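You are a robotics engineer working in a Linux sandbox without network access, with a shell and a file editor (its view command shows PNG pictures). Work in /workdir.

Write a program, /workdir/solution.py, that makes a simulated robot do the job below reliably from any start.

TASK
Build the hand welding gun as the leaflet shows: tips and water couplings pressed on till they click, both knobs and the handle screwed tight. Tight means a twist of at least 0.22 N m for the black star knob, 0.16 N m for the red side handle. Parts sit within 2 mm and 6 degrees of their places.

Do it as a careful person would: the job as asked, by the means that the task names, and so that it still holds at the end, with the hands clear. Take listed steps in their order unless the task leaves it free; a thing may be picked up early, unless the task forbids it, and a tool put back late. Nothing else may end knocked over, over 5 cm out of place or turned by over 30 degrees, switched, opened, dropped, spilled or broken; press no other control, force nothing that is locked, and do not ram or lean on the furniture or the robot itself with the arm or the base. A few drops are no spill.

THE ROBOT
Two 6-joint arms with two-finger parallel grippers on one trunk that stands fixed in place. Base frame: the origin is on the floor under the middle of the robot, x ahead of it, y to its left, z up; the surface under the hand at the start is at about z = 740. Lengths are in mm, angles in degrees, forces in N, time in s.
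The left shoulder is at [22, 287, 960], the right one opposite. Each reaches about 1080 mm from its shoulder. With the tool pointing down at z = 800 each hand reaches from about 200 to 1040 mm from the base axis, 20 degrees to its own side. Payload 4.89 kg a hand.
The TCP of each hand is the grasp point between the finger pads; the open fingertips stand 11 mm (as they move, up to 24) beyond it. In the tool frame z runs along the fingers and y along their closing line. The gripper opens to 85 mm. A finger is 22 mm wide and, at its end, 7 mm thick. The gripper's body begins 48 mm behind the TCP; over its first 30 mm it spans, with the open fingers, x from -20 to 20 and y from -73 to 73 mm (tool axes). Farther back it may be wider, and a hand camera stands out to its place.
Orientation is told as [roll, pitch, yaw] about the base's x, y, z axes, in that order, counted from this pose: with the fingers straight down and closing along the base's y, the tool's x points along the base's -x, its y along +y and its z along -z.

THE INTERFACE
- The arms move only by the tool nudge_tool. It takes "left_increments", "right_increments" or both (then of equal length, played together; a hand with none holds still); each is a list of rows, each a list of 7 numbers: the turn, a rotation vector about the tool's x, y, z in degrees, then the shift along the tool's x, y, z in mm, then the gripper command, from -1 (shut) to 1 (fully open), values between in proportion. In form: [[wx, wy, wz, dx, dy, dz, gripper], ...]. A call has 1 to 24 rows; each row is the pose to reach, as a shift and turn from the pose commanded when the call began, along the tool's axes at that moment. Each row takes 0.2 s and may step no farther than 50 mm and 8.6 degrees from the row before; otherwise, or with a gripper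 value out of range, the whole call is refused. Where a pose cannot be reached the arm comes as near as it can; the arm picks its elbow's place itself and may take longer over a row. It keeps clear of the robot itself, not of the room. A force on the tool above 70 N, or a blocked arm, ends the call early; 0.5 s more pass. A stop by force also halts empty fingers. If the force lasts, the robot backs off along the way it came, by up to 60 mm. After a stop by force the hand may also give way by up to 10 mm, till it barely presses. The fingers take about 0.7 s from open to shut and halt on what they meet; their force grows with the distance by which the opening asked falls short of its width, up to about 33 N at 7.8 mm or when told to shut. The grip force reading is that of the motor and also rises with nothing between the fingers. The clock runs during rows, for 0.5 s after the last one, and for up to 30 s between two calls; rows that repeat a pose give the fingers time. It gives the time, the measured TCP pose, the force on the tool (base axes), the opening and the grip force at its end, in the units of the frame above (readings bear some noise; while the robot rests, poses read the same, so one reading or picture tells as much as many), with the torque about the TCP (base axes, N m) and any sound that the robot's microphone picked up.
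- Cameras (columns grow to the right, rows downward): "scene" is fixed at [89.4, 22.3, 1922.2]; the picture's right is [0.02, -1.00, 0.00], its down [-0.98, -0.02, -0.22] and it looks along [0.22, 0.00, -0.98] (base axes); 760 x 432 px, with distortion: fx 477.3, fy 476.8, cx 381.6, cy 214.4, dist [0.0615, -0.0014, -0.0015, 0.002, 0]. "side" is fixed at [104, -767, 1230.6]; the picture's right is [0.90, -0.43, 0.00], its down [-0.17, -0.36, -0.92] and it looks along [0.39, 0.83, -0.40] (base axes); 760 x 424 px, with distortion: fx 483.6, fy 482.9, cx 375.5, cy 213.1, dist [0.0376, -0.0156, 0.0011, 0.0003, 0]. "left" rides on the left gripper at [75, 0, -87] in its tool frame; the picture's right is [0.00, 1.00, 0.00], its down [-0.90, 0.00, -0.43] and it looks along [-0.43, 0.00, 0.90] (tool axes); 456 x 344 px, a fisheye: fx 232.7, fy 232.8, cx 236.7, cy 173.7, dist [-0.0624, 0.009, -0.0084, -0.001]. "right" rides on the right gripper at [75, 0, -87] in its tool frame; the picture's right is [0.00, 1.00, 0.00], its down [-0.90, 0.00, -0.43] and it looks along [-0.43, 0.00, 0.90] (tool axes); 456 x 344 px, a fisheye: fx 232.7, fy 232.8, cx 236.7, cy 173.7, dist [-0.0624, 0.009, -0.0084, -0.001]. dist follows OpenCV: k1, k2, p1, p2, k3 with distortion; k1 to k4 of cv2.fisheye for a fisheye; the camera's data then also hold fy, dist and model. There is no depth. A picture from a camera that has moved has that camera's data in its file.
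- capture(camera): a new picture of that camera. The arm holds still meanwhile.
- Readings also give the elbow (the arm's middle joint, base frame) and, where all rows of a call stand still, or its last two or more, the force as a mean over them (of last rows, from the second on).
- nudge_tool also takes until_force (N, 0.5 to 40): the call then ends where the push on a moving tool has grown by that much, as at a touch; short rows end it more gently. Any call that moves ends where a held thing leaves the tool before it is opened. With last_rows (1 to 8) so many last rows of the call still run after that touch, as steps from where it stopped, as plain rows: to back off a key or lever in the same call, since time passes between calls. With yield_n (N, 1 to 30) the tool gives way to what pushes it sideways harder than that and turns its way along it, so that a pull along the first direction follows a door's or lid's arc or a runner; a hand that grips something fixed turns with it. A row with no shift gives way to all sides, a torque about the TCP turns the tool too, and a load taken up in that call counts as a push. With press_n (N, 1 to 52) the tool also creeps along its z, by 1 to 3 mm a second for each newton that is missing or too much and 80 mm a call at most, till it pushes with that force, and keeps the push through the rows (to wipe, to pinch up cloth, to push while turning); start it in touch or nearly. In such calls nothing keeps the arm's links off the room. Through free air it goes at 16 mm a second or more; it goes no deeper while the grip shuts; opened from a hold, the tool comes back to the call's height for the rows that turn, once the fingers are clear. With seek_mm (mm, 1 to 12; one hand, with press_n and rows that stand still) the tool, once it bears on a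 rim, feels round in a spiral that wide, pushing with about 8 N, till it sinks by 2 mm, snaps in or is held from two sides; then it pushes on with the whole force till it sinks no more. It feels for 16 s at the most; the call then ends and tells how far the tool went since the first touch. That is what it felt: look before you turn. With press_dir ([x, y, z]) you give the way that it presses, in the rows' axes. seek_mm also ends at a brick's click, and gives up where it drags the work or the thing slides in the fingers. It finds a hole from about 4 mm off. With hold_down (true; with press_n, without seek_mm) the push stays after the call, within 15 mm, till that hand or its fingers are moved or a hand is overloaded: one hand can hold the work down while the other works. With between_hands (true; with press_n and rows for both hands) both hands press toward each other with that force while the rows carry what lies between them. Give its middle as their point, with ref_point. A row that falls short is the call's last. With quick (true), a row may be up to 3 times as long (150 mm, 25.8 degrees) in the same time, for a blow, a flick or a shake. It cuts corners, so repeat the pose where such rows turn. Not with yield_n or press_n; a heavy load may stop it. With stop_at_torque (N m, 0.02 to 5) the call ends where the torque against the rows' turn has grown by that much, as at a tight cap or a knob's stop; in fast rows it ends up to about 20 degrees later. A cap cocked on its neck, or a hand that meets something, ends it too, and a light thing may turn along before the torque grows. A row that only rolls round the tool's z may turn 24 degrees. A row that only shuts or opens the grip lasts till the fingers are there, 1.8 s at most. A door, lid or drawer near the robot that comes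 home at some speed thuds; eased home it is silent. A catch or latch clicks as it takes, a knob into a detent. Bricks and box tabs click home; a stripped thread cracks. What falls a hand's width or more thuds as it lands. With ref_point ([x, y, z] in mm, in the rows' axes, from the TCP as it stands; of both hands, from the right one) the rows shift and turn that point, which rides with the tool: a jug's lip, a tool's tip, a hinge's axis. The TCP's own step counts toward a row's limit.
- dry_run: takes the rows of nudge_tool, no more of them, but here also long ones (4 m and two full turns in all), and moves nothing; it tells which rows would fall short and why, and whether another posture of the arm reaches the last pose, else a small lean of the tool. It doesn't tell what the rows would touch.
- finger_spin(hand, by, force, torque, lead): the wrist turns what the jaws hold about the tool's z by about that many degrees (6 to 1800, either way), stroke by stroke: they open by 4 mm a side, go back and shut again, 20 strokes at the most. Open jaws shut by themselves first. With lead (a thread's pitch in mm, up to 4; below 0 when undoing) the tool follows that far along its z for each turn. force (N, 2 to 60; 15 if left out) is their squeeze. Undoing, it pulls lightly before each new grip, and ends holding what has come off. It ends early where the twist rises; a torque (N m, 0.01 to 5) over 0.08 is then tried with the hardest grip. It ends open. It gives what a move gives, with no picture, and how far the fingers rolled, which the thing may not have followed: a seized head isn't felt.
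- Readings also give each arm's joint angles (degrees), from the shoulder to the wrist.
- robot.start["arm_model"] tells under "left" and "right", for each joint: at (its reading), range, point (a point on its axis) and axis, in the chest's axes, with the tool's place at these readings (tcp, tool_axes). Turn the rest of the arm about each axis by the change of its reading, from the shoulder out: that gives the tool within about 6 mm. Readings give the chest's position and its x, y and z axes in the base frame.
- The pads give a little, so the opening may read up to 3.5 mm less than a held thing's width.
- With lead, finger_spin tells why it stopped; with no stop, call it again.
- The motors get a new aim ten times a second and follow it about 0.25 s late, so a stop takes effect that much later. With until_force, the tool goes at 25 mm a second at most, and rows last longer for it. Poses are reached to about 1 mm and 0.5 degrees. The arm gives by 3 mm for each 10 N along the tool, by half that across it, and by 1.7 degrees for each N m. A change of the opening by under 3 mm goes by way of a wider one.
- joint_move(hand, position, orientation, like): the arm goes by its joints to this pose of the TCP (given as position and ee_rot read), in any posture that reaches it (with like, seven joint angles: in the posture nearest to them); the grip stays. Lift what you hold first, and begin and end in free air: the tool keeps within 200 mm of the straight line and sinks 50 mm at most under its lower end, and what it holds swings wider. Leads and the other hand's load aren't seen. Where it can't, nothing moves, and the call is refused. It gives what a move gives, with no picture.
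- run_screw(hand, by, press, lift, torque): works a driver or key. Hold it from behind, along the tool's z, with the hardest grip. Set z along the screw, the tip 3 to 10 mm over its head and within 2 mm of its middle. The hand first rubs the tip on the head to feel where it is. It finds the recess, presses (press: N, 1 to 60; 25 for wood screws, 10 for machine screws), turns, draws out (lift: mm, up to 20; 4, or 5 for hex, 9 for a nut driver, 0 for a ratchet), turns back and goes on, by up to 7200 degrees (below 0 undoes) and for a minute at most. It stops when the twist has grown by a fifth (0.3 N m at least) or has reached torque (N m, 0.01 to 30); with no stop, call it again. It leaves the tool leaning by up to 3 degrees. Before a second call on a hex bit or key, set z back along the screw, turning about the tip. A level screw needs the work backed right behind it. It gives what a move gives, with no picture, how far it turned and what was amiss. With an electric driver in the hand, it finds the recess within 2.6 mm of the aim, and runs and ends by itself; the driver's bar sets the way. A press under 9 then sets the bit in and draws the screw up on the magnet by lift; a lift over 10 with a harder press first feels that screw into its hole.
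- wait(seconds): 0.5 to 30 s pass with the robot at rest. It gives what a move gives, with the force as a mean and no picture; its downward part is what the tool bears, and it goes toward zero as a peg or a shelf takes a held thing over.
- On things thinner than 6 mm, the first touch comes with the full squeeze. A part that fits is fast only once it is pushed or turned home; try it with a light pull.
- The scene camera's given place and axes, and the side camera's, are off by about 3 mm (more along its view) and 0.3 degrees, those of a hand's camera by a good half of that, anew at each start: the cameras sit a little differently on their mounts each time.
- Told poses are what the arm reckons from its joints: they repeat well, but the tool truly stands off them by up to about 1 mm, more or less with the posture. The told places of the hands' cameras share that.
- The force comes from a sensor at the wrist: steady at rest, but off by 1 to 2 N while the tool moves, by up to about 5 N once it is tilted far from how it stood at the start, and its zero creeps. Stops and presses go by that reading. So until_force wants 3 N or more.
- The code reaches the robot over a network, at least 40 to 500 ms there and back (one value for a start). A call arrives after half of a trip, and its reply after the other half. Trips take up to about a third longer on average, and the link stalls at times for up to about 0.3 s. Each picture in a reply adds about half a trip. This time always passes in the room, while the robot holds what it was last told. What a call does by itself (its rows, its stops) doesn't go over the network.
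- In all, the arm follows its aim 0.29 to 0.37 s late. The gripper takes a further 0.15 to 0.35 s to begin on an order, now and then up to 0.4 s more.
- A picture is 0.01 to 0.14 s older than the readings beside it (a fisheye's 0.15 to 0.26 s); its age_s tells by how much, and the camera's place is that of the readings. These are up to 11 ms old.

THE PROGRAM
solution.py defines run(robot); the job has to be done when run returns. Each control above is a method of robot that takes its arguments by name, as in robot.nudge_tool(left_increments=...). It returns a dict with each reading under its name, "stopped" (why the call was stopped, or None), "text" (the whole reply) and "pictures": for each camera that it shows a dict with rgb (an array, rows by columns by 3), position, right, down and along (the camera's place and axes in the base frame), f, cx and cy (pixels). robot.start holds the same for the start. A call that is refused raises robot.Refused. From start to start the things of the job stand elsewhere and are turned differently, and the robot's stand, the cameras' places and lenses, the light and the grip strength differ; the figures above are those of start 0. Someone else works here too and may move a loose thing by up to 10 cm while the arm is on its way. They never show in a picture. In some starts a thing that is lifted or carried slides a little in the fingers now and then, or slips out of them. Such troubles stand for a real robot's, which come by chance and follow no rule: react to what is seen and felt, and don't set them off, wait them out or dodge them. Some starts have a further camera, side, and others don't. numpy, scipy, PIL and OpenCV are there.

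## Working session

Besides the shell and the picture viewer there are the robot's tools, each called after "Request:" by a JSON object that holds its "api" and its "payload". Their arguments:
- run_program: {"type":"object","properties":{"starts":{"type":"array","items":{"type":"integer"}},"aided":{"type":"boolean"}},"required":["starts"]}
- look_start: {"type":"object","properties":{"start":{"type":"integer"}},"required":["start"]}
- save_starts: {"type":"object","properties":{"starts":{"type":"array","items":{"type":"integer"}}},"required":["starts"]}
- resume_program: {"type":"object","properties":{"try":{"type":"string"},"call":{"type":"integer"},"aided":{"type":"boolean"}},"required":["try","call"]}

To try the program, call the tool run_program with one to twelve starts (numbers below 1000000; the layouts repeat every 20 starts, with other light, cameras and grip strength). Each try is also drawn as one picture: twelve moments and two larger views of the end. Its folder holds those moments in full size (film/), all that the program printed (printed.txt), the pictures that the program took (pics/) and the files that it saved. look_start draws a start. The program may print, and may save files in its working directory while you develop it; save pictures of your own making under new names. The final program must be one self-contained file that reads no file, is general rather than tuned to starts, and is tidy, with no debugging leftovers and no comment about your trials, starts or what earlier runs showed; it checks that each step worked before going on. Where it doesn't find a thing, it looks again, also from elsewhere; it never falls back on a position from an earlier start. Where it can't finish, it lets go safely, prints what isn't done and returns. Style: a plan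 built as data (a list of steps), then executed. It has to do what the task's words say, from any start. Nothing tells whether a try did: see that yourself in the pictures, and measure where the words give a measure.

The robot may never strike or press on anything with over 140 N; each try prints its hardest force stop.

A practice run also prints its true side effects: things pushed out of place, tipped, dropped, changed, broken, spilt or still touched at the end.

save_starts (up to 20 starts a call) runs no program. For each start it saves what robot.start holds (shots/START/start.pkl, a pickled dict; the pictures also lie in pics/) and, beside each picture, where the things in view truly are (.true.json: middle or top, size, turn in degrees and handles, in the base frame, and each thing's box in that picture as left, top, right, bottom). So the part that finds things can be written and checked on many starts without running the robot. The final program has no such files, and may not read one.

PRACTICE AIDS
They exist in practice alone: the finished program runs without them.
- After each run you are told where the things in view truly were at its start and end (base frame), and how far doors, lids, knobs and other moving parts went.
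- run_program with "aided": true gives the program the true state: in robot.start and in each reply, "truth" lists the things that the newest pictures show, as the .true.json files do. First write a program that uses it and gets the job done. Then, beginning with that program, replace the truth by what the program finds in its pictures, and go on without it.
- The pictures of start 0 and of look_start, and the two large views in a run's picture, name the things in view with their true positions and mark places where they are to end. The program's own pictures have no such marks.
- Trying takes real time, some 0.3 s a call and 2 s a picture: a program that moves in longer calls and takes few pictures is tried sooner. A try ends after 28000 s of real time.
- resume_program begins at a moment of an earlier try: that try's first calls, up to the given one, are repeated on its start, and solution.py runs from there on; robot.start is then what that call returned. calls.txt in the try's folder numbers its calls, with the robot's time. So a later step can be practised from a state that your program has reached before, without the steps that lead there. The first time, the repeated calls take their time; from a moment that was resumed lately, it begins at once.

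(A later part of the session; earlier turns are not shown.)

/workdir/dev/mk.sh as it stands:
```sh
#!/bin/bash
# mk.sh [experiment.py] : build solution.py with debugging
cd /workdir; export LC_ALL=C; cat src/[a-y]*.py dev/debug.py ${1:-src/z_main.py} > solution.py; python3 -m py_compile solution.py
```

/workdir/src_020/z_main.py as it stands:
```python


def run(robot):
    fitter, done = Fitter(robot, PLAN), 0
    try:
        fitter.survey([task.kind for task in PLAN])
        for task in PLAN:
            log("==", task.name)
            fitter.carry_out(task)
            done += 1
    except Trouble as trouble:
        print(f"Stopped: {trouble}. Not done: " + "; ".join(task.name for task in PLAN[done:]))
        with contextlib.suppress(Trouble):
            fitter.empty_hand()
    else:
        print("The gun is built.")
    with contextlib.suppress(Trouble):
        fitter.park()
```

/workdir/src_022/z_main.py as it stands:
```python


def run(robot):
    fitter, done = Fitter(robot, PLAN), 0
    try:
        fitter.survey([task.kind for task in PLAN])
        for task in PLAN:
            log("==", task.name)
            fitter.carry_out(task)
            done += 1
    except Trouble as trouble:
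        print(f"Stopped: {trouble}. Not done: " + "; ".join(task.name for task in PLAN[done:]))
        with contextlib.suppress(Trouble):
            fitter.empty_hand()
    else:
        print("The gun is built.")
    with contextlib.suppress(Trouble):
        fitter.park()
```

```bash
cd /workdir/dev; sleep 420; cat t25.out
```

```text
8:20 35s 23 leaf [ 29. 180.] -0 0.24 [] ['blue co 0.17', 'red cou 0.19', 'clevis  0.21'] []
8:21 36s 23 leaf [-135.  177.] 5 0.29 [] ['blue co 0.14', 'clevis  0.18', 'star kn 0.19'] []
9:22 30s 23 leaf [-114.  125.] 4 0.30 [] ['blue co 0.17', 'flanged 0.22', 'air cyl 0.25'] []
9:23 33s 23 leaf [ 13. 149.] 2 0.30 [] ['blue co 0.14', 'flanged 0.17', 'star kn 0.20'] []
9:24 31s 23 leaf [-93. 162.] -2 0.30 [] ['blue co 0.16', 'flanged 0.17', 'star kn 0.18'] []
9:25 31s 23 leaf [ 41. 158.] 6 0.29 [] ['blue co 0.12', 'flanged 0.16', 'steel c 0.16'] []
9:26 31s 23 leaf [-40. 173.] 4 0.31 [] ['blue co 0.22', 'air cyl 0.24', 'star kn 0.24'] []
9:27 38s 23 leaf [-18. 177.] -0 0.27 [] ['blue co 0.15', 'star kn 0.18', 'red cou 0.19'] [('blue coupling', np.float64(0.0))]
9:28 31s 23 leaf [ 67. 135.] -13 0.27 [] ['blue co 0.11', 'star kn 0.15', 'flanged 0.16'] []
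9:31 31s 23 leaf [ -9. 121.] -1 0.29 [] ['blue co 0.16', 'red cou 0.22', 'flanged 0.23'] []
9:35 28s 23 leaf [ 14. 182.] -12 0.30 ['MISS air cylinder 4', 'MISS clevis pin 4', 'MISS copper gun tip 4', 'MISS copper shunt 5', 'MISS nylon spacer 4', 'MISS short copper arm 5', 'MISS steel collar 4', 'MISS yellow side plate 4'] ['blue co 0.10', 'nylon s 0.15', 'star kn 0.17'] [('red coupling', np.float64(0.0))]
9:36 29s 23 leaf [ 10. 147.] 0 0.23 [] ['steel c 0.11', 'blue co 0.13', 'air cyl 0.13'] []
9:38 27s 23 leaf [-139.  184.] 10 0.24 [] ['clevis  0.19', 'clevis  0.21', 'air cyl 0.21'] []
9:39 27s 23 leaf [-132.  142.] -1 0.28 [] ['blue co 0.16', 'flanged 0.20', 'nylon s 0.20'] []
17:40 30s 23 leaf [ 24. 183.] -1 0.28 [] ['tip 0.16', 'blue co 0.19', 'red cou 0.20'] []
17:41 26s 23 leaf [-136.  176.] 5 0.32 [] ['blue co 0.17', 'star kn 0.22', 'clevis  0.23'] []
17:44 29s 23 leaf [-95. 162.] -2 0.28 [] ['blue co 0.16', 'flanged 0.17', 'star kn 0.19'] []
17:45 30s 23 leaf [ 41. 158.] 6 0.28 [] ['blue co 0.14', 'flanged 0.16', 'side ha 0.20'] []
17:47 27s 23 leaf [-15. 179.] -0 0.32 [] ['blue co 0.17', 'red cou 0.22', 'side ha 0.23'] [('blue coupling', np.float64(0.0))]
17:46 37s 23 leaf [-38. 174.] 4 0.23 [] ['blue co 0.15', 'star kn 0.16', 'clevis  0.16'] []
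17:48 29s 23 leaf [ 64. 135.] -13 0.21 [] ['blue co 0.15', 'star kn 0.18', 'red cou 0.19'] []
17:49 33s 23 leaf [-91. 193.] 6 0.32 [] ['blue co 0.17', 'side ha 0.23', 'flanged 0.23'] []
17:50 29s 23 leaf [ 34. 159.] 4 0.25 [] ['blue co 0.11', 'red cou 0.17', 'steel c 0.19'] []
17:55 29s 23 leaf [  8. 180.] -12 0.30 [] ['blue co 0.15', 'side ha 0.19', 'clevis  0.19'] [('red coupling', np.float64(0.0))]

real	6m11.432s
user	11m50.052s
sys	0m5.135s
```

```bash
cd /workdir/dev; ./mk.sh; cat mock.py | head -80; (timeout 500 python3 mock.py 21 27 2>&1 | tail -40)
```

```text
"""kinematic mock: checks the program's logic and planning, no vision"""
import lib,os
from lib import *
G=vars(lib)
KINDS={k.name:k for k in G.values() if isinstance(k,Kind)}
W=pickle.load(open('/workdir/dev/worlds.pkl','rb'))
LOG=[]
def log(*a): LOG.append(' '.join(str(np.round(x,1)) if isinstance(x,(float,np.ndarray)) else str(x) for x in a))
G['log']=log; G['six']=lambda *a:0
class Mock:
    class Refused(Exception): pass
    def __init__(s,k):
        s.start=pickle.load(open(f'/workdir/shots/{k%20}/start.pkl','rb')); s.state=dict(s.start); s.tool={}; s.rows=0; s.calls=0; s.hits=[]
        for side in ('left','right'):
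            s.tool[side]=pose(s.start[side+'_position'],Rotation.from_euler('xyz',s.start[side+'_ee_rot'],degrees=True).as_matrix()@POINTING_DOWN)
    def reply(s,side,text='',stopped=None):
        s.calls+=1
        s.state[side+'_position']=s.tool[side][:3,3].copy(); s.state[side+'_ee_rot']=Rotation.from_matrix(s.tool[side][:3,:3]@POINTING_DOWN).as_euler('xyz',degrees=True)
        return dict(s.state,text=text,stopped=stopped)
    def nudge_tool(s,**k):
        side='left' if 'left_increments' in k else 'right'; rows=np.array(k[side+'_increments']); assert 1<=len(rows)<=24
        arm=s.f.arms[side=='right']; last=np.eye(4); s.rows+=len(rows); t0=s.tool[side]
        for r in rows:
            p=pose(r[3:6],turn(r[:3])); d=inverse(last)@p; last=p
            assert np.linalg.norm(d[:3,3])<=50 and np.linalg.norm(turn_of(d))<=8.6,(d,)
            if not arm.solve(t0@p): s.hits.append(('unsolved',side,(t0@p)[:3,3].round(),round(lean_of(t0@p))))
        s.tool[side]=t0@last
        want=(rows[-1,6]+1)/2*85
        s.state[side+'_gripper_width']=max(want,s.width) if want<1 else want
        return s.reply(side,'heard: snap' if k.get('press_n',0)>=12 else '')
    def dry_run(s,**k):
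        side='left' if 'left_increments' in k else 'right'; arm=s.f.arms[side=='right']; bad=False
        for r in np.array(k[side+'_increments']):
            t=s.tool[side]@pose(r[3:6],turn(r[:3])); fl=t[:3,3]-arm.hand*t[:3,2]
            o=fl-arm.base; r=np.hypot(*o[:2]); bad|=max(r-276,min(r-246,o[0]+.7*abs(o[1])-302))<0 or np.linalg.norm(fl[:2]-arm.base[:2]*(1,-1))<280
        return dict(text='would fall short' if bad else 'ok')
    def finger_spin(s,hand,**k):
        return s.reply(hand,'fingers rolled: 1110.0 strokes: 7','the twist at the wrist rose to the torque asked for')
class MF(Fitter):
    def __init__(s,k,world=None):
        r=Mock(k); super().__init__(r,PLAN); r.f=s; s.r=r; r.width=0
        things=[Thing(KINDS[n],f.copy()) for n,f in (world or W[k])]
        s.jig=things[0]; s.fixed=[t for t in things[1:] if not t.kind.grips]; s.loose=[t for t in things if t.kind.grips]
        for arm in s.arms:
            tools=[hand_at((*s.jig.middle[:2]+(x,y),TABLE+150)+turn((0,0,yaw))@(15+3*pitch,0,0),yaw,pitch) for yaw,pitch,x,y in CALIBRATION]
            arm.jig=s.jig.frame if sum(bool(arm.solve(t)) for t in tools)>=4 else None
        s.active=s.arms[1]; s.use(s.arms[0]); s.gone=[]
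    def check_on(s,thing,view): return True
    def look_over(s,thing,choose):
        way=super().look_over(thing,choose); s.r.width=way.hold.width; s.last=thing; return way
    def search(s,kind,near=None): raise AssertionError('search '+kind.name)
    def carry_out(s,task):
        for k in range(3):
            try: return s.mount(task)
            except Trouble as e:
                log('TROUBLE',e)
                if k==2 or s.lost: raise
    def lay(s,arm,b,task):
        if b.drop: log('detour drop',b.drop)
        return super().lay(arm,b,task)
    def gauge(s,arm,view): return 1
    def is_seated(s,*a): return True
Arm.look=lambda s:None
G['refit']=lambda thing,*a:(thing.frame,0.8)
G['fit']=lambda shape,guess,*a:(guess,0.8)
def brief():
    o=[]
    for l in LOG:
        w=l.split()
        if l.startswith('way'):
            n=[float(x) for x in w[-6:]]
            if n[0]>4 or w[-7]=='right': o.append(f"{' '.join(w[1:-7])[:9]}:{w[-7][0]}{n[0]:.0f}/l{n[4]:.0f}")
        elif l.startswith(('TROUBLE','detour','dragging','uncover')): o.append(l[:70])
        elif l.startswith('out of'): o.append('OOR')
    LOG.clear(); return '; '.join(o)
def whole(k):
    t0=time.time(); f=MF(k); slow=[]
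    try:
        for task in PLAN[:int(os.environ.get('N',20))]:
            t1=time.time(); f.carry_out(task)
21 OK 97s rows 1342 [('long arm on ', 18)] uncovering star knob  0 []
27 OK 111s rows 1354 [] uncovering star knob; detour 17.2 False; blue coup:r17/l60  0 []
```

```bash
cd /workdir/dev; ./mk.sh; wc -l ../solution.py; tail -20 ../solution.py; ls ../runs | tail -5
```

```text
2015 ../solution.py
    change = inverse(about) @ frame @ inverse(guess) @ about
    return np.r_[change[:3, 3], turn_of(change)]


def run(robot):
    fitter, done = Fitter(robot, PLAN), 0
    try:
        fitter.survey([task.kind for task in PLAN])
        for task in PLAN:
            log("==", task.name)
            fitter.carry_out(task)
            done += 1
    except Trouble as trouble:
        print(f"Stopped: {trouble}. Not done: " + "; ".join(task.name for task in PLAN[done:]))
        with contextlib.suppress(Trouble):
            fitter.empty_hand()
    else:
        print("The gun is built.")
    with contextlib.suppress(Trouble):
        fitter.park()
022_start89
022_start90
022_start95
022_start96
023_start80
```

Request:
{"api": "run_program", "payload": {"starts": [100,101,102,103,104,105,106,107,108,109,110,111]}}

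```text
start 100: the program ran to its end; ended at 1301 s after 526 calls; force stops 0; side effects: none; picture: runs/024_start100/film.png
truly, at the start (base frame, mm): flanged bush middle [261.0, 3.0, 750.0], turned -161.0 degrees; short copper arm middle [434.0, 513.0, 748.0], turned -99.0 degrees; long copper arm middle [287.0, 561.0, 760.0], turned -75.0 degrees; air cylinder middle [460.0, 681.0, 759.0], turned -79.0 degrees; clevis pin middle [482.0, 31.0, 758.0], turned -167.0 degrees; clevis pin middle [599.0, 198.0, 758.0], turned -19.0 degrees; copper shunt middle [621.0, 544.0, 747.0], turned -136.0 degrees; steel collar middle [326.0, -276.0, 746.0], turned 78.0 degrees; steel collar middle [453.0, -7.0, 746.0], turned -77.0 degrees; nylon spacer middle [275.0, 330.0, 753.0], turned 104.0 degrees; nylon spacer middle [382.0, -113.0, 753.0], turned -148.0 degrees; nylon spacer middle [324.0, -66.0, 753.0], turned 175.0 degrees; yellow side plate middle [451.0, -250.0, 758.0], turned 17.0 degrees; copper gun tip middle [285.0, 132.0, 756.0], turned -90.0 degrees; copper gun tip middle [284.0, 88.0, 756.0], turned -90.0 degrees; black star knob middle [307.0, -220.0, 751.0], turned -140.0 degrees
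truly, at the end (base frame, mm): flanged bush middle [495.0, 170.0, 786.0], turned -118.0 degrees; short copper arm middle [394.0, 131.0, 790.0], turned -90.0 degrees; long copper arm middle [490.0, 153.0, 802.0], turned -90.0 degrees; air cylinder middle [430.0, 253.0, 805.0], turned -90.0 degrees; clevis pin middle [495.0, 253.0, 804.0], turned -123.0 degrees; clevis pin middle [365.0, 253.0, 804.0], turned -18.0 degrees; copper shunt middle [467.0, 111.0, 805.0], turned -90.0 degrees; steel collar middle [495.0, 130.0, 818.0], turned 124.0 degrees; nylon spacer middle [385.0, 155.0, 811.0], turned 74.0 degrees; nylon spacer middle [385.0, 205.0, 811.0], turned -118.0 degrees; nylon spacer middle [495.0, 170.0, 811.0], turned -127.0 degrees; yellow side plate middle [440.0, 167.0, 842.0], turned -90.0 degrees; copper gun tip middle [465.0, 52.0, 790.0], turned 89.0 degrees; copper gun tip middle [414.0, 51.0, 790.0], turned 90.0 degrees; black star knob middle [495.0, 170.0, 839.0], turned -147.0 degrees; black star knob middle [385.0, 155.0, 839.0], turned -4.0 degrees
The gun is built.

start 101: the program ran to its end; ended at 1540 s after 521 calls; force stops 0; side effects: none; picture: runs/024_start101/film.png
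truly, at the start (base frame, mm): flanged bush middle [613.0, -225.0, 750.0], turned 6.0 degrees; short copper arm middle [407.0, 554.0, 748.0], turned -93.0 degrees; long copper arm middle [317.0, 504.0, 760.0], turned -88.0 degrees; air cylinder middle [522.0, 737.0, 759.0], turned 8.0 degrees; clevis pin middle [537.0, -232.0, 758.0], turned -117.0 degrees; clevis pin middle [331.0, 285.0, 758.0], turned 55.0 degrees; copper shunt middle [772.0, 648.0, 747.0], turned 110.0 degrees; steel collar middle [637.0, 192.0, 746.0], turned 36.0 degrees; steel collar middle [371.0, -203.0, 746.0], turned -149.0 degrees; nylon spacer middle [336.0, -275.0, 753.0], turned 123.0 degrees; nylon spacer middle [370.0, 234.0, 753.0], turned 64.0 degrees; nylon spacer middle [339.0, -10.0, 753.0], turned 55.0 degrees; yellow side plate middle [476.0, -88.0, 758.0], turned -73.0 degrees; copper gun tip middle [335.0, 182.0, 756.0], turned -90.0 degrees; copper gun tip middle [334.0, 138.0, 756.0], turned -90.0 degrees; black star knob middle [530.0, 104.0, 752.0], turned 122.0 degrees
truly, at the end (base frame, mm): flanged bush middle [545.0, 220.0, 786.0], turned 42.0 degrees; short copper arm middle [444.0, 180.0, 790.0], turned -90.0 degrees; long copper arm middle [540.0, 202.0, 802.0], turned -90.0 degrees; air cylinder middle [480.0, 303.0, 805.0], turned -90.0 degrees; clevis pin middle [415.0, 303.0, 804.0], turned -73.0 degrees; clevis pin middle [546.0, 304.0, 804.0], turned 56.0 degrees; copper shunt middle [517.0, 161.0, 805.0], turned -90.0 degrees; steel collar middle [488.0, 179.0, 818.0], turned 36.0 degrees; nylon spacer middle [435.0, 255.0, 811.0], turned 169.0 degrees; nylon spacer middle [435.0, 205.0, 811.0], turned 64.0 degrees; nylon spacer middle [545.0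, 220.0, 811.0], turned 84.0 degrees; yellow side plate middle [490.0, 217.0, 842.0], turned -90.0 degrees; copper gun tip middle [464.0, 101.0, 790.0], turned -90.0 degrees; copper gun tip middle [515.0, 101.0, 790.0], turned -90.0 degrees; black star knob middle [545.0, 220.0, 839.0], turned 29.0 degrees; black star knob middle [435.0, 205.0, 839.0], turned -122.0 degrees
The gun is built.

start 102: the program ran to its end; ended at 1268 s after 497 calls; force stops 0; side effects: none; picture: runs/024_start102/film.png
truly, at the start (base frame, mm): flanged bush middle [420.0, -229.0, 750.0], turned -44.0 degrees; short copper arm middle [481.0, 479.0, 748.0], turned -84.0 degrees; long copper arm middle [362.0, 518.0, 760.0], turned -91.0 degrees; air cylinder middle [546.0, 338.0, 759.0], turned -84.0 degrees; clevis pin middle [671.0, -51.0, 758.0], turned 83.0 degrees; clevis pin middle [321.0, 217.0, 758.0], turned -107.0 degrees; copper shunt middle [572.0, 479.0, 747.0], turned 86.0 degrees; steel collar middle [582.0, -171.0, 746.0], turned -95.0 degrees; steel collar middle [292.0, -1.0, 746.0], turned -80.0 degrees; nylon spacer middle [603.0, -30.0, 753.0], turned -6.0 degrees; nylon spacer middle [532.0, -25.0, 753.0], turned 72.0 degrees; nylon spacer middle [310.0, -67.0, 753.0], turned 78.0 degrees; yellow side plate middle [580.0, -288.0, 758.0], turned -51.0 degrees; copper gun tip middle [335.0, 81.0, 756.0], turned -90.0 degrees; copper gun tip middle [335.0, 37.0, 756.0], turned -90.0 degrees; black star knob middle [353.0, -239.0, 751.0], turned -84.0 degrees
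truly, at the end (base frame, mm): flanged bush middle [545.0, 120.0, 786.0], turned 1.0 degrees; short copper arm middle [444.0, 80.0, 790.0], turned -90.0 degrees; long copper arm middle [540.0, 102.0, 802.0], turned -90.0 degrees; air cylinder middle [480.0, 203.0, 805.0], turned -90.0 degrees; clevis pin middle [415.0, 203.0, 804.0], turned 99.0 degrees; clevis pin middle [545.0, 203.0, 804.0], turned -105.0 degrees; copper shunt middle [517.0, 60.0, 805.0], turned -90.0 degrees; steel collar middle [488.0, 79.0, 818.0], turned -80.0 degrees; steel collar middle [545.0, 79.0, 818.0], turned -49.0 degrees; nylon spacer middle [545.0, 120.0, 811.0], turned 9.0 degrees; nylon spacer middle [435.0, 105.0, 811.0], turned 56.0 degrees; nylon spacer middle [435.0, 155.0, 811.0], turned 108.0 degrees; yellow side plate middle [490.0, 117.0, 842.0], turned -90.0 degrees; copper gun tip middle [465.0, 1.0, 790.0], turned -90.0 degrees; copper gun tip middle [516.0, 1.0, 789.0], turned -89.0 degrees; black star knob middle [435.0, 105.0, 839.0], turned -61.0 degrees
The gun is built.

start 103: the program ran to its end; ended at 1495 s after 508 calls; force stops 0; side effects: none; picture: runs/024_start103/film.png
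truly, at the start (base frame, mm): flanged bush middle [573.0, -235.0, 750.0], turned 27.0 degrees; short copper arm middle [431.0, 537.0, 748.0], turned -92.0 degrees; long copper arm middle [343.0, 628.0, 760.0], turned -106.0 degrees; air cylinder middle [626.0, 420.0, 759.0], turned 179.0 degrees; clevis pin middle [662.0, 90.0, 758.0], turned 88.0 degrees; clevis pin middle [300.0, 331.0, 758.0], turned 158.0 degrees; copper shunt middle [762.0, 577.0, 747.0], turned 75.0 degrees; steel collar middle [466.0, 63.0, 746.0], turned -140.0 degrees; steel collar middle [515.0, 79.0, 746.0], turned 138.0 degrees; nylon spacer middle [654.0, 306.0, 753.0], turned 147.0 degrees; nylon spacer middle [442.0, -197.0, 753.0], turned 98.0 degrees; nylon spacer middle [319.0, -237.0, 753.0], turned 151.0 degrees; yellow side plate middle [506.0, -89.0, 758.0], turned -117.0 degrees; copper gun tip middle [335.0, 181.0, 756.0], turned -90.0 degrees; copper gun tip middle [335.0, 137.0, 756.0], turned -90.0 degrees; black star knob middle [299.0, -56.0, 751.0], turned -108.0 degrees
truly, at the end (base frame, mm): flanged bush middle [545.0, 220.0, 786.0], turned 59.0 degrees; short copper arm middle [444.0, 180.0, 790.0], turned -90.0 degrees; long copper arm middle [540.0, 202.0, 802.0], turned -90.0 degrees; air cylinder middle [480.0, 303.0, 805.0], turned -90.0 degrees; clevis pin middle [415.0, 303.0, 804.0], turned 103.0 degrees; clevis pin middle [545.0, 303.0, 804.0], turned 143.0 degrees; copper shunt middle [517.0, 161.0, 805.0], turned -90.0 degrees; steel collar middle [545.0, 179.0, 818.0], turned -124.0 degrees; steel collar middle [488.0, 179.0, 818.0], turned 154.0 degrees; nylon spacer middle [435.0, 205.0, 811.0], turned 133.0 degrees; nylon spacer middle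 [545.0, 220.0, 811.0], turned 143.0 degrees; nylon spacer middle [435.0, 255.0, 811.0], turned -164.0 degrees; yellow side plate middle [490.0, 217.0, 842.0], turned -90.0 degrees; copper gun tip middle [464.0, 101.0, 790.0], turned -91.0 degrees; copper gun tip middle [517.0, 101.0, 790.0], turned -90.0 degrees; black star knob middle [435.0, 205.0, 839.0], turned -126.0 degrees
The gun is built.

start 104: the program ran to its end; ended at 1368 s after 518 calls; force stops 0; side effects: none; picture: runs/024_start104/film.png
truly, at the start (base frame, mm): flanged bush middle [565.0, 60.0, 750.0], turned 36.0 degrees; short copper arm middle [360.0, 482.0, 748.0], turned -88.0 degrees; long copper arm middle [288.0, 410.0, 760.0], turned -84.0 degrees; air cylinder middle [596.0, 580.0, 759.0], turned 13.0 degrees; clevis pin middle [343.0, -35.0, 758.0], turned -173.0 degrees; clevis pin middle [297.0, 13.0, 758.0], turned -78.0 degrees; copper shunt middle [472.0, 436.0, 747.0], turned -126.0 degrees; steel collar middle [621.0, -87.0, 746.0], turned 144.0 degrees; steel collar middle [323.0, -163.0, 746.0], turned 101.0 degrees; nylon spacer middle [356.0, -119.0, 753.0], turned 24.0 degrees; nylon spacer middle [542.0, 8.0, 753.0], turned -110.0 degrees; nylon spacer middle [620.0, 33.0, 753.0], turned -68.0 degrees; yellow side plate middle [553.0, -240.0, 758.0], turned 84.0 degrees; copper gun tip middle [285.0, 131.0, 756.0], turned -90.0 degrees; copper gun tip middle [285.0, 87.0, 756.0], turned -90.0 degrees; black star knob middle [277.0, -269.0, 751.0], turned -133.0 degrees
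truly, at the end (base frame, mm): flanged bush middle [495.0, 170.0, 786.0], turned 57.0 degrees; short copper arm middle [393.0, 131.0, 790.0], turned -90.0 degrees; long copper arm middle [490.0, 152.0, 802.0], turned -90.0 degrees; air cylinder middle [430.0, 253.0, 805.0], turned -90.0 degrees; clevis pin middle [365.0, 253.0, 804.0], turned -127.0 degrees; clevis pin middle [496.0, 253.0, 804.0], turned -33.0 degrees; copper shunt middle [466.0, 111.0, 805.0], turned -90.0 degrees; steel collar middle [496.0, 129.0, 818.0], turned 145.0 degrees; steel collar middle [438.0, 129.0, 818.0], turned 132.0 degrees; nylon spacer middle [385.0, 205.0, 811.0], turned 54.0 degrees; nylon spacer middle [385.0, 155.0, 811.0], turned -110.0 degrees; nylon spacer middle [495.0, 170.0, 811.0], turned -41.0 degrees; yellow side plate middle [440.0, 167.0, 842.0], turned -90.0 degrees; copper gun tip middle [465.0, 51.0, 790.0], turned 90.0 degrees; copper gun tip middle [413.0, 51.0, 790.0], turned 90.0 degrees; black star knob middle [385.0, 155.0, 839.0], turned -122.0 degrees
The gun is built.

start 105: the program ran to its end; ended at 1284 s after 502 calls; force stops 0; side effects: none; picture: runs/024_start105/film.png
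truly, at the start (base frame, mm): flanged bush middle [587.0, -405.0, 750.0], turned 42.0 degrees; short copper arm middle [524.0, 424.0, 748.0], turned -68.0 degrees; long copper arm middle [383.0, 353.0, 760.0], turned -85.0 degrees; air cylinder middle [630.0, 366.0, 759.0], turned 171.0 degrees; clevis pin middle [459.0, -104.0, 758.0], turned 8.0 degrees; clevis pin middle [504.0, -89.0, 758.0], turned -166.0 degrees; copper shunt middle [771.0, 508.0, 747.0], turned -47.0 degrees; steel collar middle [483.0, -425.0, 746.0], turned -53.0 degrees; steel collar middle [382.0, -85.0, 746.0], turned 56.0 degrees; nylon spacer middle [424.0, -368.0, 753.0], turned 51.0 degrees; nylon spacer middle [740.0, -230.0, 753.0], turned 127.0 degrees; nylon spacer middle [665.0, -4.0, 753.0], turned 13.0 degrees; yellow side plate middle [535.0, -297.0, 758.0], turned -86.0 degrees; copper gun tip middle [385.0, 32.0, 756.0], turned -90.0 degrees; copper gun tip middle [385.0, -12.0, 756.0], turned -90.0 degrees; black star knob middle [392.0, -173.0, 751.0], turned 38.0 degrees
truly, at the end (base frame, mm): flanged bush middle [595.0, 70.0, 786.0], turned 87.0 degrees; short copper arm middle [493.0, 31.0, 790.0], turned -90.0 degrees; long copper arm middle [590.0, 52.0, 802.0], turned -90.0 degrees; air cylinder middle [530.0, 153.0, 805.0], turned -90.0 degrees; clevis pin middle [465.0, 153.0, 804.0], turned 35.0 degrees; clevis pin middle [595.0, 153.0, 804.0], turned -136.0 degrees; copper shunt middle [566.0, 11.0, 805.0], turned -90.0 degrees; steel collar middle [538.0, 29.0, 818.0], turned -8.0 degrees; steel collar middle [595.0, 29.0, 818.0], turned 87.0 degrees; nylon spacer middle [595.0, 70.0, 811.0], turned 95.0 degrees; nylon spacer middle [485.0, 105.0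, 811.0], turned 155.0 degrees; nylon spacer middle [485.0, 55.0, 811.0], turned 28.0 degrees; yellow side plate middle [540.0, 68.0, 842.0], turned -90.0 degrees; copper gun tip middle [514.0, -49.0, 790.0], turned -90.0 degrees; copper gun tip middle [566.0, -49.0, 790.0], turned -90.0 degrees; black star knob middle [485.0, 55.0, 839.0], turned -2.0 degrees
The gun is built.

start 106: the program ran to its end; ended at 1495 s after 550 calls; force stops 0; side effects: none; picture: runs/024_start106/film.png
truly, at the start (base frame, mm): flanged bush middle [289.0, -259.0, 750.0], turned 6.0 degrees; short copper arm middle [388.0, 451.0, 748.0], turned -91.0 degrees; long copper arm middle [297.0, 477.0, 760.0], turned -86.0 degrees; air cylinder middle [478.0, 474.0, 759.0], turned 151.0 degrees; clevis pin middle [360.0, -217.0, 758.0], turned 143.0 degrees; clevis pin middle [582.0, -88.0, 758.0], turned 52.0 degrees; copper shunt middle [653.0, 448.0, 747.0], turned -167.0 degrees; steel collar middle [442.0, -72.0, 746.0], turned -15.0 degrees; steel collar middle [313.0, 232.0, 746.0], turned 122.0 degrees; nylon spacer middle [641.0, -132.0, 753.0], turned -163.0 degrees; nylon spacer middle [493.0, -77.0, 753.0], turned 31.0 degrees; nylon spacer middle [310.0, -199.0, 753.0], turned 11.0 degrees; yellow side plate middle [475.0, -273.0, 758.0], turned -90.0 degrees; copper gun tip middle [285.0, 32.0, 756.0], turned -90.0 degrees; copper gun tip middle [285.0, -12.0, 756.0], turned -90.0 degrees; black star knob middle [443.0, -401.0, 751.0], turned -38.0 degrees
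truly, at the end (base frame, mm): flanged bush middle [495.0, 70.0, 786.0], turned 41.0 degrees; short copper arm middle [394.0, 30.0, 790.0], turned -90.0 degrees; long copper arm middle [489.0, 52.0, 802.0], turned -90.0 degrees; air cylinder middle [429.0, 154.0, 805.0], turned -90.0 degrees; clevis pin middle [365.0, 153.0, 804.0], turned -79.0 degrees; clevis pin middle [494.0, 153.0, 804.0], turned -34.0 degrees; copper shunt middle [466.0, 11.0, 805.0], turned -90.0 degrees; steel collar middle [438.0, 29.0, 818.0], turned 1.0 degrees; steel collar middle [494.0, 29.0, 818.0], turned 121.0 degrees; nylon spacer middle [385.0, 105.0, 811.0], turned -148.0 degrees; nylon spacer middle [385.0, 55.0, 811.0], turned -14.0 degrees; nylon spacer middle [495.0, 70.0, 811.0], turned 42.0 degrees; yellow side plate middle [440.0, 67.0, 842.0], turned -90.0 degrees; copper gun tip middle [414.0, -49.0, 790.0], turned -89.0 degrees; copper gun tip middle [465.0, -49.0, 790.0], turned -90.0 degrees; black star knob middle [385.0, 55.0, 839.0], turned -66.0 degrees
The gun is built.

start 107: the program ran to its end; ended at 1574 s after 633 calls; force stops 0; side effects: none; picture: runs/024_start107/film.png
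truly, at the start (base frame, mm): flanged bush middle [335.0, -81.0, 750.0], turned -65.0 degrees; short copper arm middle [418.0, 564.0, 748.0], turned -91.0 degrees; long copper arm middle [333.0, 464.0, 760.0], turned -91.0 degrees; air cylinder middle [472.0, 541.0, 759.0], turned -180.0 degrees; clevis pin middle [622.0, 128.0, 758.0], turned -15.0 degrees; clevis pin middle [686.0, 188.0, 758.0], turned 121.0 degrees; copper shunt middle [618.0, 473.0, 747.0], turned -134.0 degrees; steel collar middle [307.0, 263.0, 746.0], turned 43.0 degrees; steel collar middle [386.0, -272.0, 746.0], turned 127.0 degrees; nylon spacer middle [359.0, -27.0, 753.0], turned 58.0 degrees; nylon spacer middle [643.0, 87.0, 753.0], turned -42.0 degrees; nylon spacer middle [353.0, 78.0, 753.0], turned 37.0 degrees; yellow side plate middle [710.0, -153.0, 758.0], turned 124.0 degrees; copper gun tip middle [335.0, 181.0, 756.0], turned -90.0 degrees; copper gun tip middle [335.0, 137.0, 756.0], turned -90.0 degrees; black star knob middle [457.0, -178.0, 751.0], turned -25.0 degrees
truly, at the end (base frame, mm): flanged bush middle [545.0, 220.0, 786.0], turned -27.0 degrees; short copper arm middle [444.0, 180.0, 790.0], turned -90.0 degrees; long copper arm middle [540.0, 202.0, 802.0], turned -90.0 degrees; air cylinder middle [480.0, 303.0, 805.0], turned -90.0 degrees; clevis pin middle [415.0, 303.0, 804.0], turned 2.0 degrees; clevis pin middle [545.0, 302.0, 804.0], turned -126.0 degrees; copper shunt middle [517.0, 161.0, 805.0], turned -90.0 degrees; steel collar middle [488.0, 179.0, 818.0], turned 7.0 degrees; steel collar middle [545.0, 179.0, 818.0], turned 178.0 degrees; nylon spacer middle [435.0, 205.0, 811.0], turned 89.0 degrees; nylon spacer middle [435.0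, 255.0, 811.0], turned -27.0 degrees; nylon spacer middle [545.0, 220.0, 811.0], turned 73.0 degrees; yellow side plate middle [490.0, 217.0, 842.0], turned -90.0 degrees; copper gun tip middle [464.0, 101.0, 790.0], turned -90.0 degrees; copper gun tip middle [516.0, 101.0, 790.0], turned -89.0 degrees; black star knob middle [435.0, 205.0, 839.0], turned -8.0 degrees
The gun is built.

start 108: the program ran to its end; ended at 1333 s after 515 calls; force stops 0; side effects: none; picture: runs/024_start108/film.png
truly, at the start (base frame, mm): flanged bush middle [399.0, 70.0, 750.0], turned 111.0 degrees; short copper arm middle [420.0, 574.0, 748.0], turned -76.0 degrees; long copper arm middle [335.0, 513.0, 760.0], turned -92.0 degrees; air cylinder middle [548.0, 532.0, 759.0], turned -178.0 degrees; clevis pin middle [608.0, 186.0, 758.0], turned 81.0 degrees; clevis pin middle [321.0, 54.0, 758.0], turned -155.0 degrees; copper shunt middle [654.0, 626.0, 747.0], turned -173.0 degrees; steel collar middle [376.0, 347.0, 746.0], turned 177.0 degrees; steel collar middle [375.0, -206.0, 746.0], turned 2.0 degrees; nylon spacer middle [273.0, 26.0, 753.0], turned 179.0 degrees; nylon spacer middle [480.0, 77.0, 753.0], turned -75.0 degrees; nylon spacer middle [380.0, -123.0, 753.0], turned -103.0 degrees; yellow side plate middle [527.0, -124.0, 758.0], turned 97.0 degrees; copper gun tip middle [335.0, 181.0, 756.0], turned -90.0 degrees; copper gun tip middle [335.0, 137.0, 756.0], turned -90.0 degrees; black star knob middle [388.0, -65.0, 751.0], turned -98.0 degrees
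truly, at the end (base frame, mm): flanged bush middle [545.0, 220.0, 786.0], turned 143.0 degrees; short copper arm middle [443.0, 180.0, 790.0], turned -90.0 degrees; long copper arm middle [540.0, 202.0, 802.0], turned -90.0 degrees; air cylinder middle [480.0, 303.0, 805.0], turned -90.0 degrees; clevis pin middle [415.0, 303.0, 804.0], turned 101.0 degrees; clevis pin middle [545.0, 303.0, 804.0], turned -105.0 degrees; copper shunt middle [517.0, 161.0, 805.0], turned -90.0 degrees; steel collar middle [488.0, 179.0, 818.0], turned 148.0 degrees; steel collar middle [545.0, 179.0, 818.0], turned 17.0 degrees; nylon spacer middle [545.0, 220.0, 811.0], turned 179.0 degrees; nylon spacer middle [435.0, 205.0, 811.0], turned -60.0 degrees; nylon spacer middle [435.0, 255.0, 811.0], turned -58.0 degrees; yellow side plate middle [490.0, 217.0, 842.0], turned -90.0 degrees; copper gun tip middle [464.0, 101.0, 790.0], turned -89.0 degrees; copper gun tip middle [516.0, 101.0, 790.0], turned -90.0 degrees; black star knob middle [545.0, 220.0, 839.0], turned -146.0 degrees
The gun is built.

start 109: the program ran to its end; ended at 1293 s after 498 calls; force stops 0; side effects: none; picture: runs/024_start109/film.png
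truly, at the start (base frame, mm): flanged bush middle [436.0, -208.0, 750.0], turned -113.0 degrees; short copper arm middle [584.0, 521.0, 748.0], turned -90.0 degrees; long copper arm middle [478.0, 512.0, 760.0], turned -105.0 degrees; air cylinder middle [648.0, 644.0, 759.0], turned 1.0 degrees; clevis pin middle [794.0, 140.0, 758.0], turned 89.0 degrees; clevis pin middle [778.0, -157.0, 758.0], turned -170.0 degrees; copper shunt middle [843.0, 568.0, 747.0], turned -69.0 degrees; steel collar middle [541.0, -9.0, 746.0], turned 63.0 degrees; steel collar middle [484.0, 22.0, 746.0], turned 173.0 degrees; nylon spacer middle [644.0, 19.0, 753.0], turned -133.0 degrees; nylon spacer middle [501.0, 275.0, 753.0], turned 105.0 degrees; nylon spacer middle [523.0, 199.0, 753.0], turned -161.0 degrees; yellow side plate middle [678.0, -249.0, 758.0], turned 89.0 degrees; copper gun tip middle [485.0, 131.0, 756.0], turned -90.0 degrees; copper gun tip middle [485.0, 87.0, 756.0], turned -90.0 degrees; black star knob middle [488.0, -35.0, 751.0], turned -41.0 degrees
truly, at the end (base frame, mm): flanged bush middle [695.0, 170.0, 786.0], turned -67.0 degrees; short copper arm middle [594.0, 131.0, 790.0], turned -90.0 degrees; long copper arm middle [690.0, 152.0, 802.0], turned -90.0 degrees; air cylinder middle [630.0, 253.0, 805.0], turned -90.0 degrees; clevis pin middle [565.0, 253.0, 804.0], turned 101.0 degrees; clevis pin middle [696.0, 253.0, 804.0], turned -144.0 degrees; copper shunt middle [667.0, 111.0, 805.0], turned -90.0 degrees; steel collar middle [695.0, 129.0, 818.0], turned 92.0 degrees; steel collar middle [638.0, 129.0, 818.0], turned 68.0 degrees; nylon spacer middle [585.0, 155.0, 811.0], turned -118.0 degrees; nylon spacer middle [695.0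, 170.0, 811.0], turned 75.0 degrees; nylon spacer middle [585.0, 205.0, 811.0], turned -117.0 degrees; yellow side plate middle [640.0, 167.0, 842.0], turned -90.0 degrees; copper gun tip middle [614.0, 51.0, 790.0], turned -89.0 degrees; copper gun tip middle [666.0, 51.0, 790.0], turned -90.0 degrees; black star knob middle [585.0, 155.0, 839.0], turned -63.0 degrees
The gun is built.

start 110: the program ran to its end; ended at 1632 s after 580 calls; force stops 0; side effects: none; picture: runs/024_start110/film.png
truly, at the start (base frame, mm): flanged bush middle [311.0, 77.0, 750.0], turned -36.0 degrees; short copper arm middle [413.0, 536.0, 748.0], turned -81.0 degrees; long copper arm middle [318.0, 570.0, 760.0], turned -91.0 degrees; air cylinder middle [616.0, 416.0, 759.0], turned 32.0 degrees; clevis pin middle [304.0, -34.0, 758.0], turned 54.0 degrees; clevis pin middle [657.0, -62.0, 758.0], turned 146.0 degrees; copper shunt middle [775.0, 551.0, 747.0], turned -97.0 degrees; steel collar middle [449.0, 60.0, 746.0], turned 176.0 degrees; steel collar middle [300.0, -117.0, 746.0], turned -96.0 degrees; nylon spacer middle [351.0, -229.0, 753.0], turned 97.0 degrees; nylon spacer middle [656.0, 194.0, 753.0], turned -171.0 degrees; nylon spacer middle [373.0, 47.0, 753.0], turned 66.0 degrees; yellow side plate middle [468.0, -89.0, 758.0], turned -35.0 degrees; copper gun tip middle [335.0, 182.0, 756.0], turned -90.0 degrees; copper gun tip middle [334.0, 138.0, 756.0], turned -90.0 degrees; black star knob middle [588.0, -183.0, 751.0], turned 105.0 degrees
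truly, at the end (base frame, mm): flanged bush middle [545.0, 220.0, 787.0], turned -10.0 degrees; short copper arm middle [444.0, 181.0, 790.0], turned -90.0 degrees; long copper arm middle [540.0, 202.0, 802.0], turned -90.0 degrees; air cylinder middle [479.0, 303.0, 805.0], turned -90.0 degrees; clevis pin middle [415.0, 303.0, 804.0], turned 25.0 degrees; clevis pin middle [545.0, 303.0, 804.0], turned 38.0 degrees; copper shunt middle [517.0, 161.0, 805.0], turned -90.0 degrees; steel collar middle [488.0, 179.0, 818.0], turned 161.0 degrees; steel collar middle [546.0, 180.0, 818.0], turned -76.0 degrees; nylon spacer middle [435.0, 205.0, 811.0], turned 135.0 degrees; nylon spacer middle [435.0, 255.0, 811.0], turned -171.0 degrees; nylon spacer middle [545.0, 220.0, 811.0], turned 99.0 degrees; yellow side plate middle [490.0, 217.0, 842.0], turned -90.0 degrees; copper gun tip middle [464.0, 101.0, 790.0], turned -90.0 degrees; copper gun tip middle [516.0, 101.0, 789.0], turned -89.0 degrees; black star knob middle [545.0, 220.0, 839.0], turned 92.0 degrees
The gun is built.

start 111: the program ran to its end; ended at 1346 s after 521 calls; force stops 0; side effects: none; picture: runs/024_start111/film.png
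truly, at the start (base frame, mm): flanged bush middle [411.0, 65.0, 750.0], turned 31.0 degrees; short copper arm middle [478.0, 552.0, 748.0], turned -71.0 degrees; long copper arm middle [329.0, 563.0, 760.0], turned -102.0 degrees; air cylinder middle [327.0, 332.0, 759.0], turned -45.0 degrees; clevis pin middle [485.0, -64.0, 758.0], turned 101.0 degrees; clevis pin middle [360.0, 91.0, 758.0], turned 18.0 degrees; copper shunt middle [636.0, 621.0, 747.0], turned 15.0 degrees; steel collar middle [555.0, 73.0, 746.0], turned 25.0 degrees; steel collar middle [514.0, 61.0, 746.0], turned 177.0 degrees; nylon spacer middle [340.0, 37.0, 753.0], turned -118.0 degrees; nylon spacer middle [362.0, -109.0, 753.0], turned 135.0 degrees; nylon spacer middle [703.0, -20.0, 753.0], turned -54.0 degrees; yellow side plate middle [507.0, -236.0, 758.0], turned 150.0 degrees; copper gun tip middle [335.0, 181.0, 756.0], turned -90.0 degrees; copper gun tip middle [335.0, 137.0, 756.0], turned -90.0 degrees; black star knob middle [580.0, -96.0, 751.0], turned -127.0 degrees
truly, at the end (base frame, mm): flanged bush middle [545.0, 220.0, 786.0], turned 61.0 degrees; short copper arm middle [444.0, 180.0, 790.0], turned -90.0 degrees; long copper arm middle [540.0, 202.0, 802.0], turned -90.0 degrees; air cylinder middle [480.0, 303.0, 805.0], turned -90.0 degrees; clevis pin middle [545.0, 303.0, 804.0], turned 146.0 degrees; clevis pin middle [415.0, 303.0, 804.0], turned 49.0 degrees; copper shunt middle [516.0, 161.0, 805.0], turned -90.0 degrees; steel collar middle [488.0, 179.0, 818.0], turned -124.0 degrees; nylon spacer middle [435.0, 255.0, 811.0], turned -87.0 degrees; nylon spacer middle [545.0, 220.0, 811.0], turned 165.0 degrees; nylon spacer middle [435.0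, 205.0, 811.0], turned -57.0 degrees; yellow side plate middle [490.0, 217.0, 842.0], turned -90.0 degrees; copper gun tip middle [465.0, 101.0, 790.0], turned -90.0 degrees; copper gun tip middle [516.0, 101.0, 790.0], turned -89.0 degrees; black star knob middle [435.0, 205.0, 839.0], turned -126.0 degrees; black star knob middle [545.0, 220.0, 839.0], turned 37.0 degrees
The gun is built.
```

```bash
cd /workdir; rm -rf src_024; cp -r src src_024; cd dev; W=170 python3 rr.py 24 | head -150; ls ../runs/024_start100 ../runs/024_start100/film
```

```text
##### 024_start100
[air cylind] wL1/0 !v44:hand did not get to its place; wL2/0 c(1,z1.0,m0.21) H

##### 024_start101
[bush on th] wL2/0 c(2,z1.0,m0.43) !v31:bush is not between fingers; wL2/0 c(83,z1.0,m0.41) wL2/0 c(0,z1.0,m0.34) H
[long arm o] uncovering star knob; wL4/0 c(0,z1.0,m0.19) H c(0,z1.0,m0.38) OOR wL4/15 c(0,z1.0,m0.39) H

##### 024_start102
[air cylind] detour inf False; dragging [27.5 47.63 0; wL3/0 c(1,z1.0,m0.23) c(1,z1.0,m0.21) wL1/0 c(0,z1.0,m0.21) H

##### 024_start103
[bush on th] wL2/0 c(2,z1.0,m0.33) !v31:bush is not between fingers; wL2/0 c(55,z1.0,m0.30) wL2/0 c(0,z1.0,m0.20) H

##### 024_start104
[short arm ] uncovering star knob; wR1/0 c(2,z1.0,m0.27) H c(1,z1.0,m0.36) wL2/0 c(1,z1.0,m0.40) H

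##### 024_start105

##### 024_start106
[blue coupl] wR0/0 c(0,z1.0,m0.28) H !v127:blue coupling has left fingers; F v130(354,-421,z0.0,m0.23) detour inf True; wR0/0 c(0,z0.0,m0.25) H c(10,z0.0,m0.25) detour 16

##### 024_start107
[short arm ] uncovering star knob; wL0/0 c(1,z1.0,m0.28) H c(1,z1.0,m0.31) wL1/0 c(1,z1.0,m0.42) H
[clevis pin] wL0/0 c(1,z1.0,m0.23) H !v62:stopped in row 8 (left hand): held thing l; F v65(712,292,z0.0,m0.15) detour inf False; wL0/0 c(1,z1.0,m0.26) H c(1,z1.0,m0.22) 
[knob on th] wL0/0 c(1,z1.0,m0.28) H !v122:knob does not find its thread; c(2,z1.0,m0.29) wL0/0 c(0,z1.0,m0.27) H
[blue coupl] detour 17.79 False; wR18/60 c(1,z0.0,m0.24) H !v157:stopped in row 9 (right hand): held thing ; F v160(576,-230,z0.0,m0.26) detour 16.43 False; wR16/60 c(0,z

##### 024_start108
[short arm ] wL0/0 c(1,z1.0,m0.45) H !v42:stopped in row 8 (left hand): held thing l; F v45(419,574,z1.0,m0.37) wL0/0 c(1,z1.0,m0.43) H
[shunt on i] wL1/0 c(1,z1.0,m0.48) H !v67:stopped in row 5 (left hand): held thing l; F v70(652,626,z1.0,m0.38) wL1/0 c(0,z1.0,m0.48) H

##### 024_start109

##### 024_start110
[clevis pin] wL0/0 c(2,z1.0,m0.16) H !v52:pin has left fingers; F v55(663,-57,z0.0,m0.12) wL0/0 c(3,z1.0,m0.18) H
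../runs/024_start100:
calls.txt
film
film.png
log.txt
pics
printed.txt
solution.py
views

../runs/024_start100/film:
00_0s.png
01_36s.png
02_75s.png
03_126s.png
04_200s.png
05_277s.png
06_352s.png
07_493s.png
08_730s.png
09_989s.png
10_1158s.png
11_1301s.pngTraceback (most recent call last):
  File "/workdir/dev/rr.py", line 20, in <module>
    n=nums(l.split('[',1)[1]); out.append(f'c({(n[0]**2+n[1]**2)**.5:.0f},z{n[5]:.1f},m{n[-1]:.2f})' if n else 'c()')
           ~~~~~~~~~~~~~~^^^
IndexError: list index out of range
```

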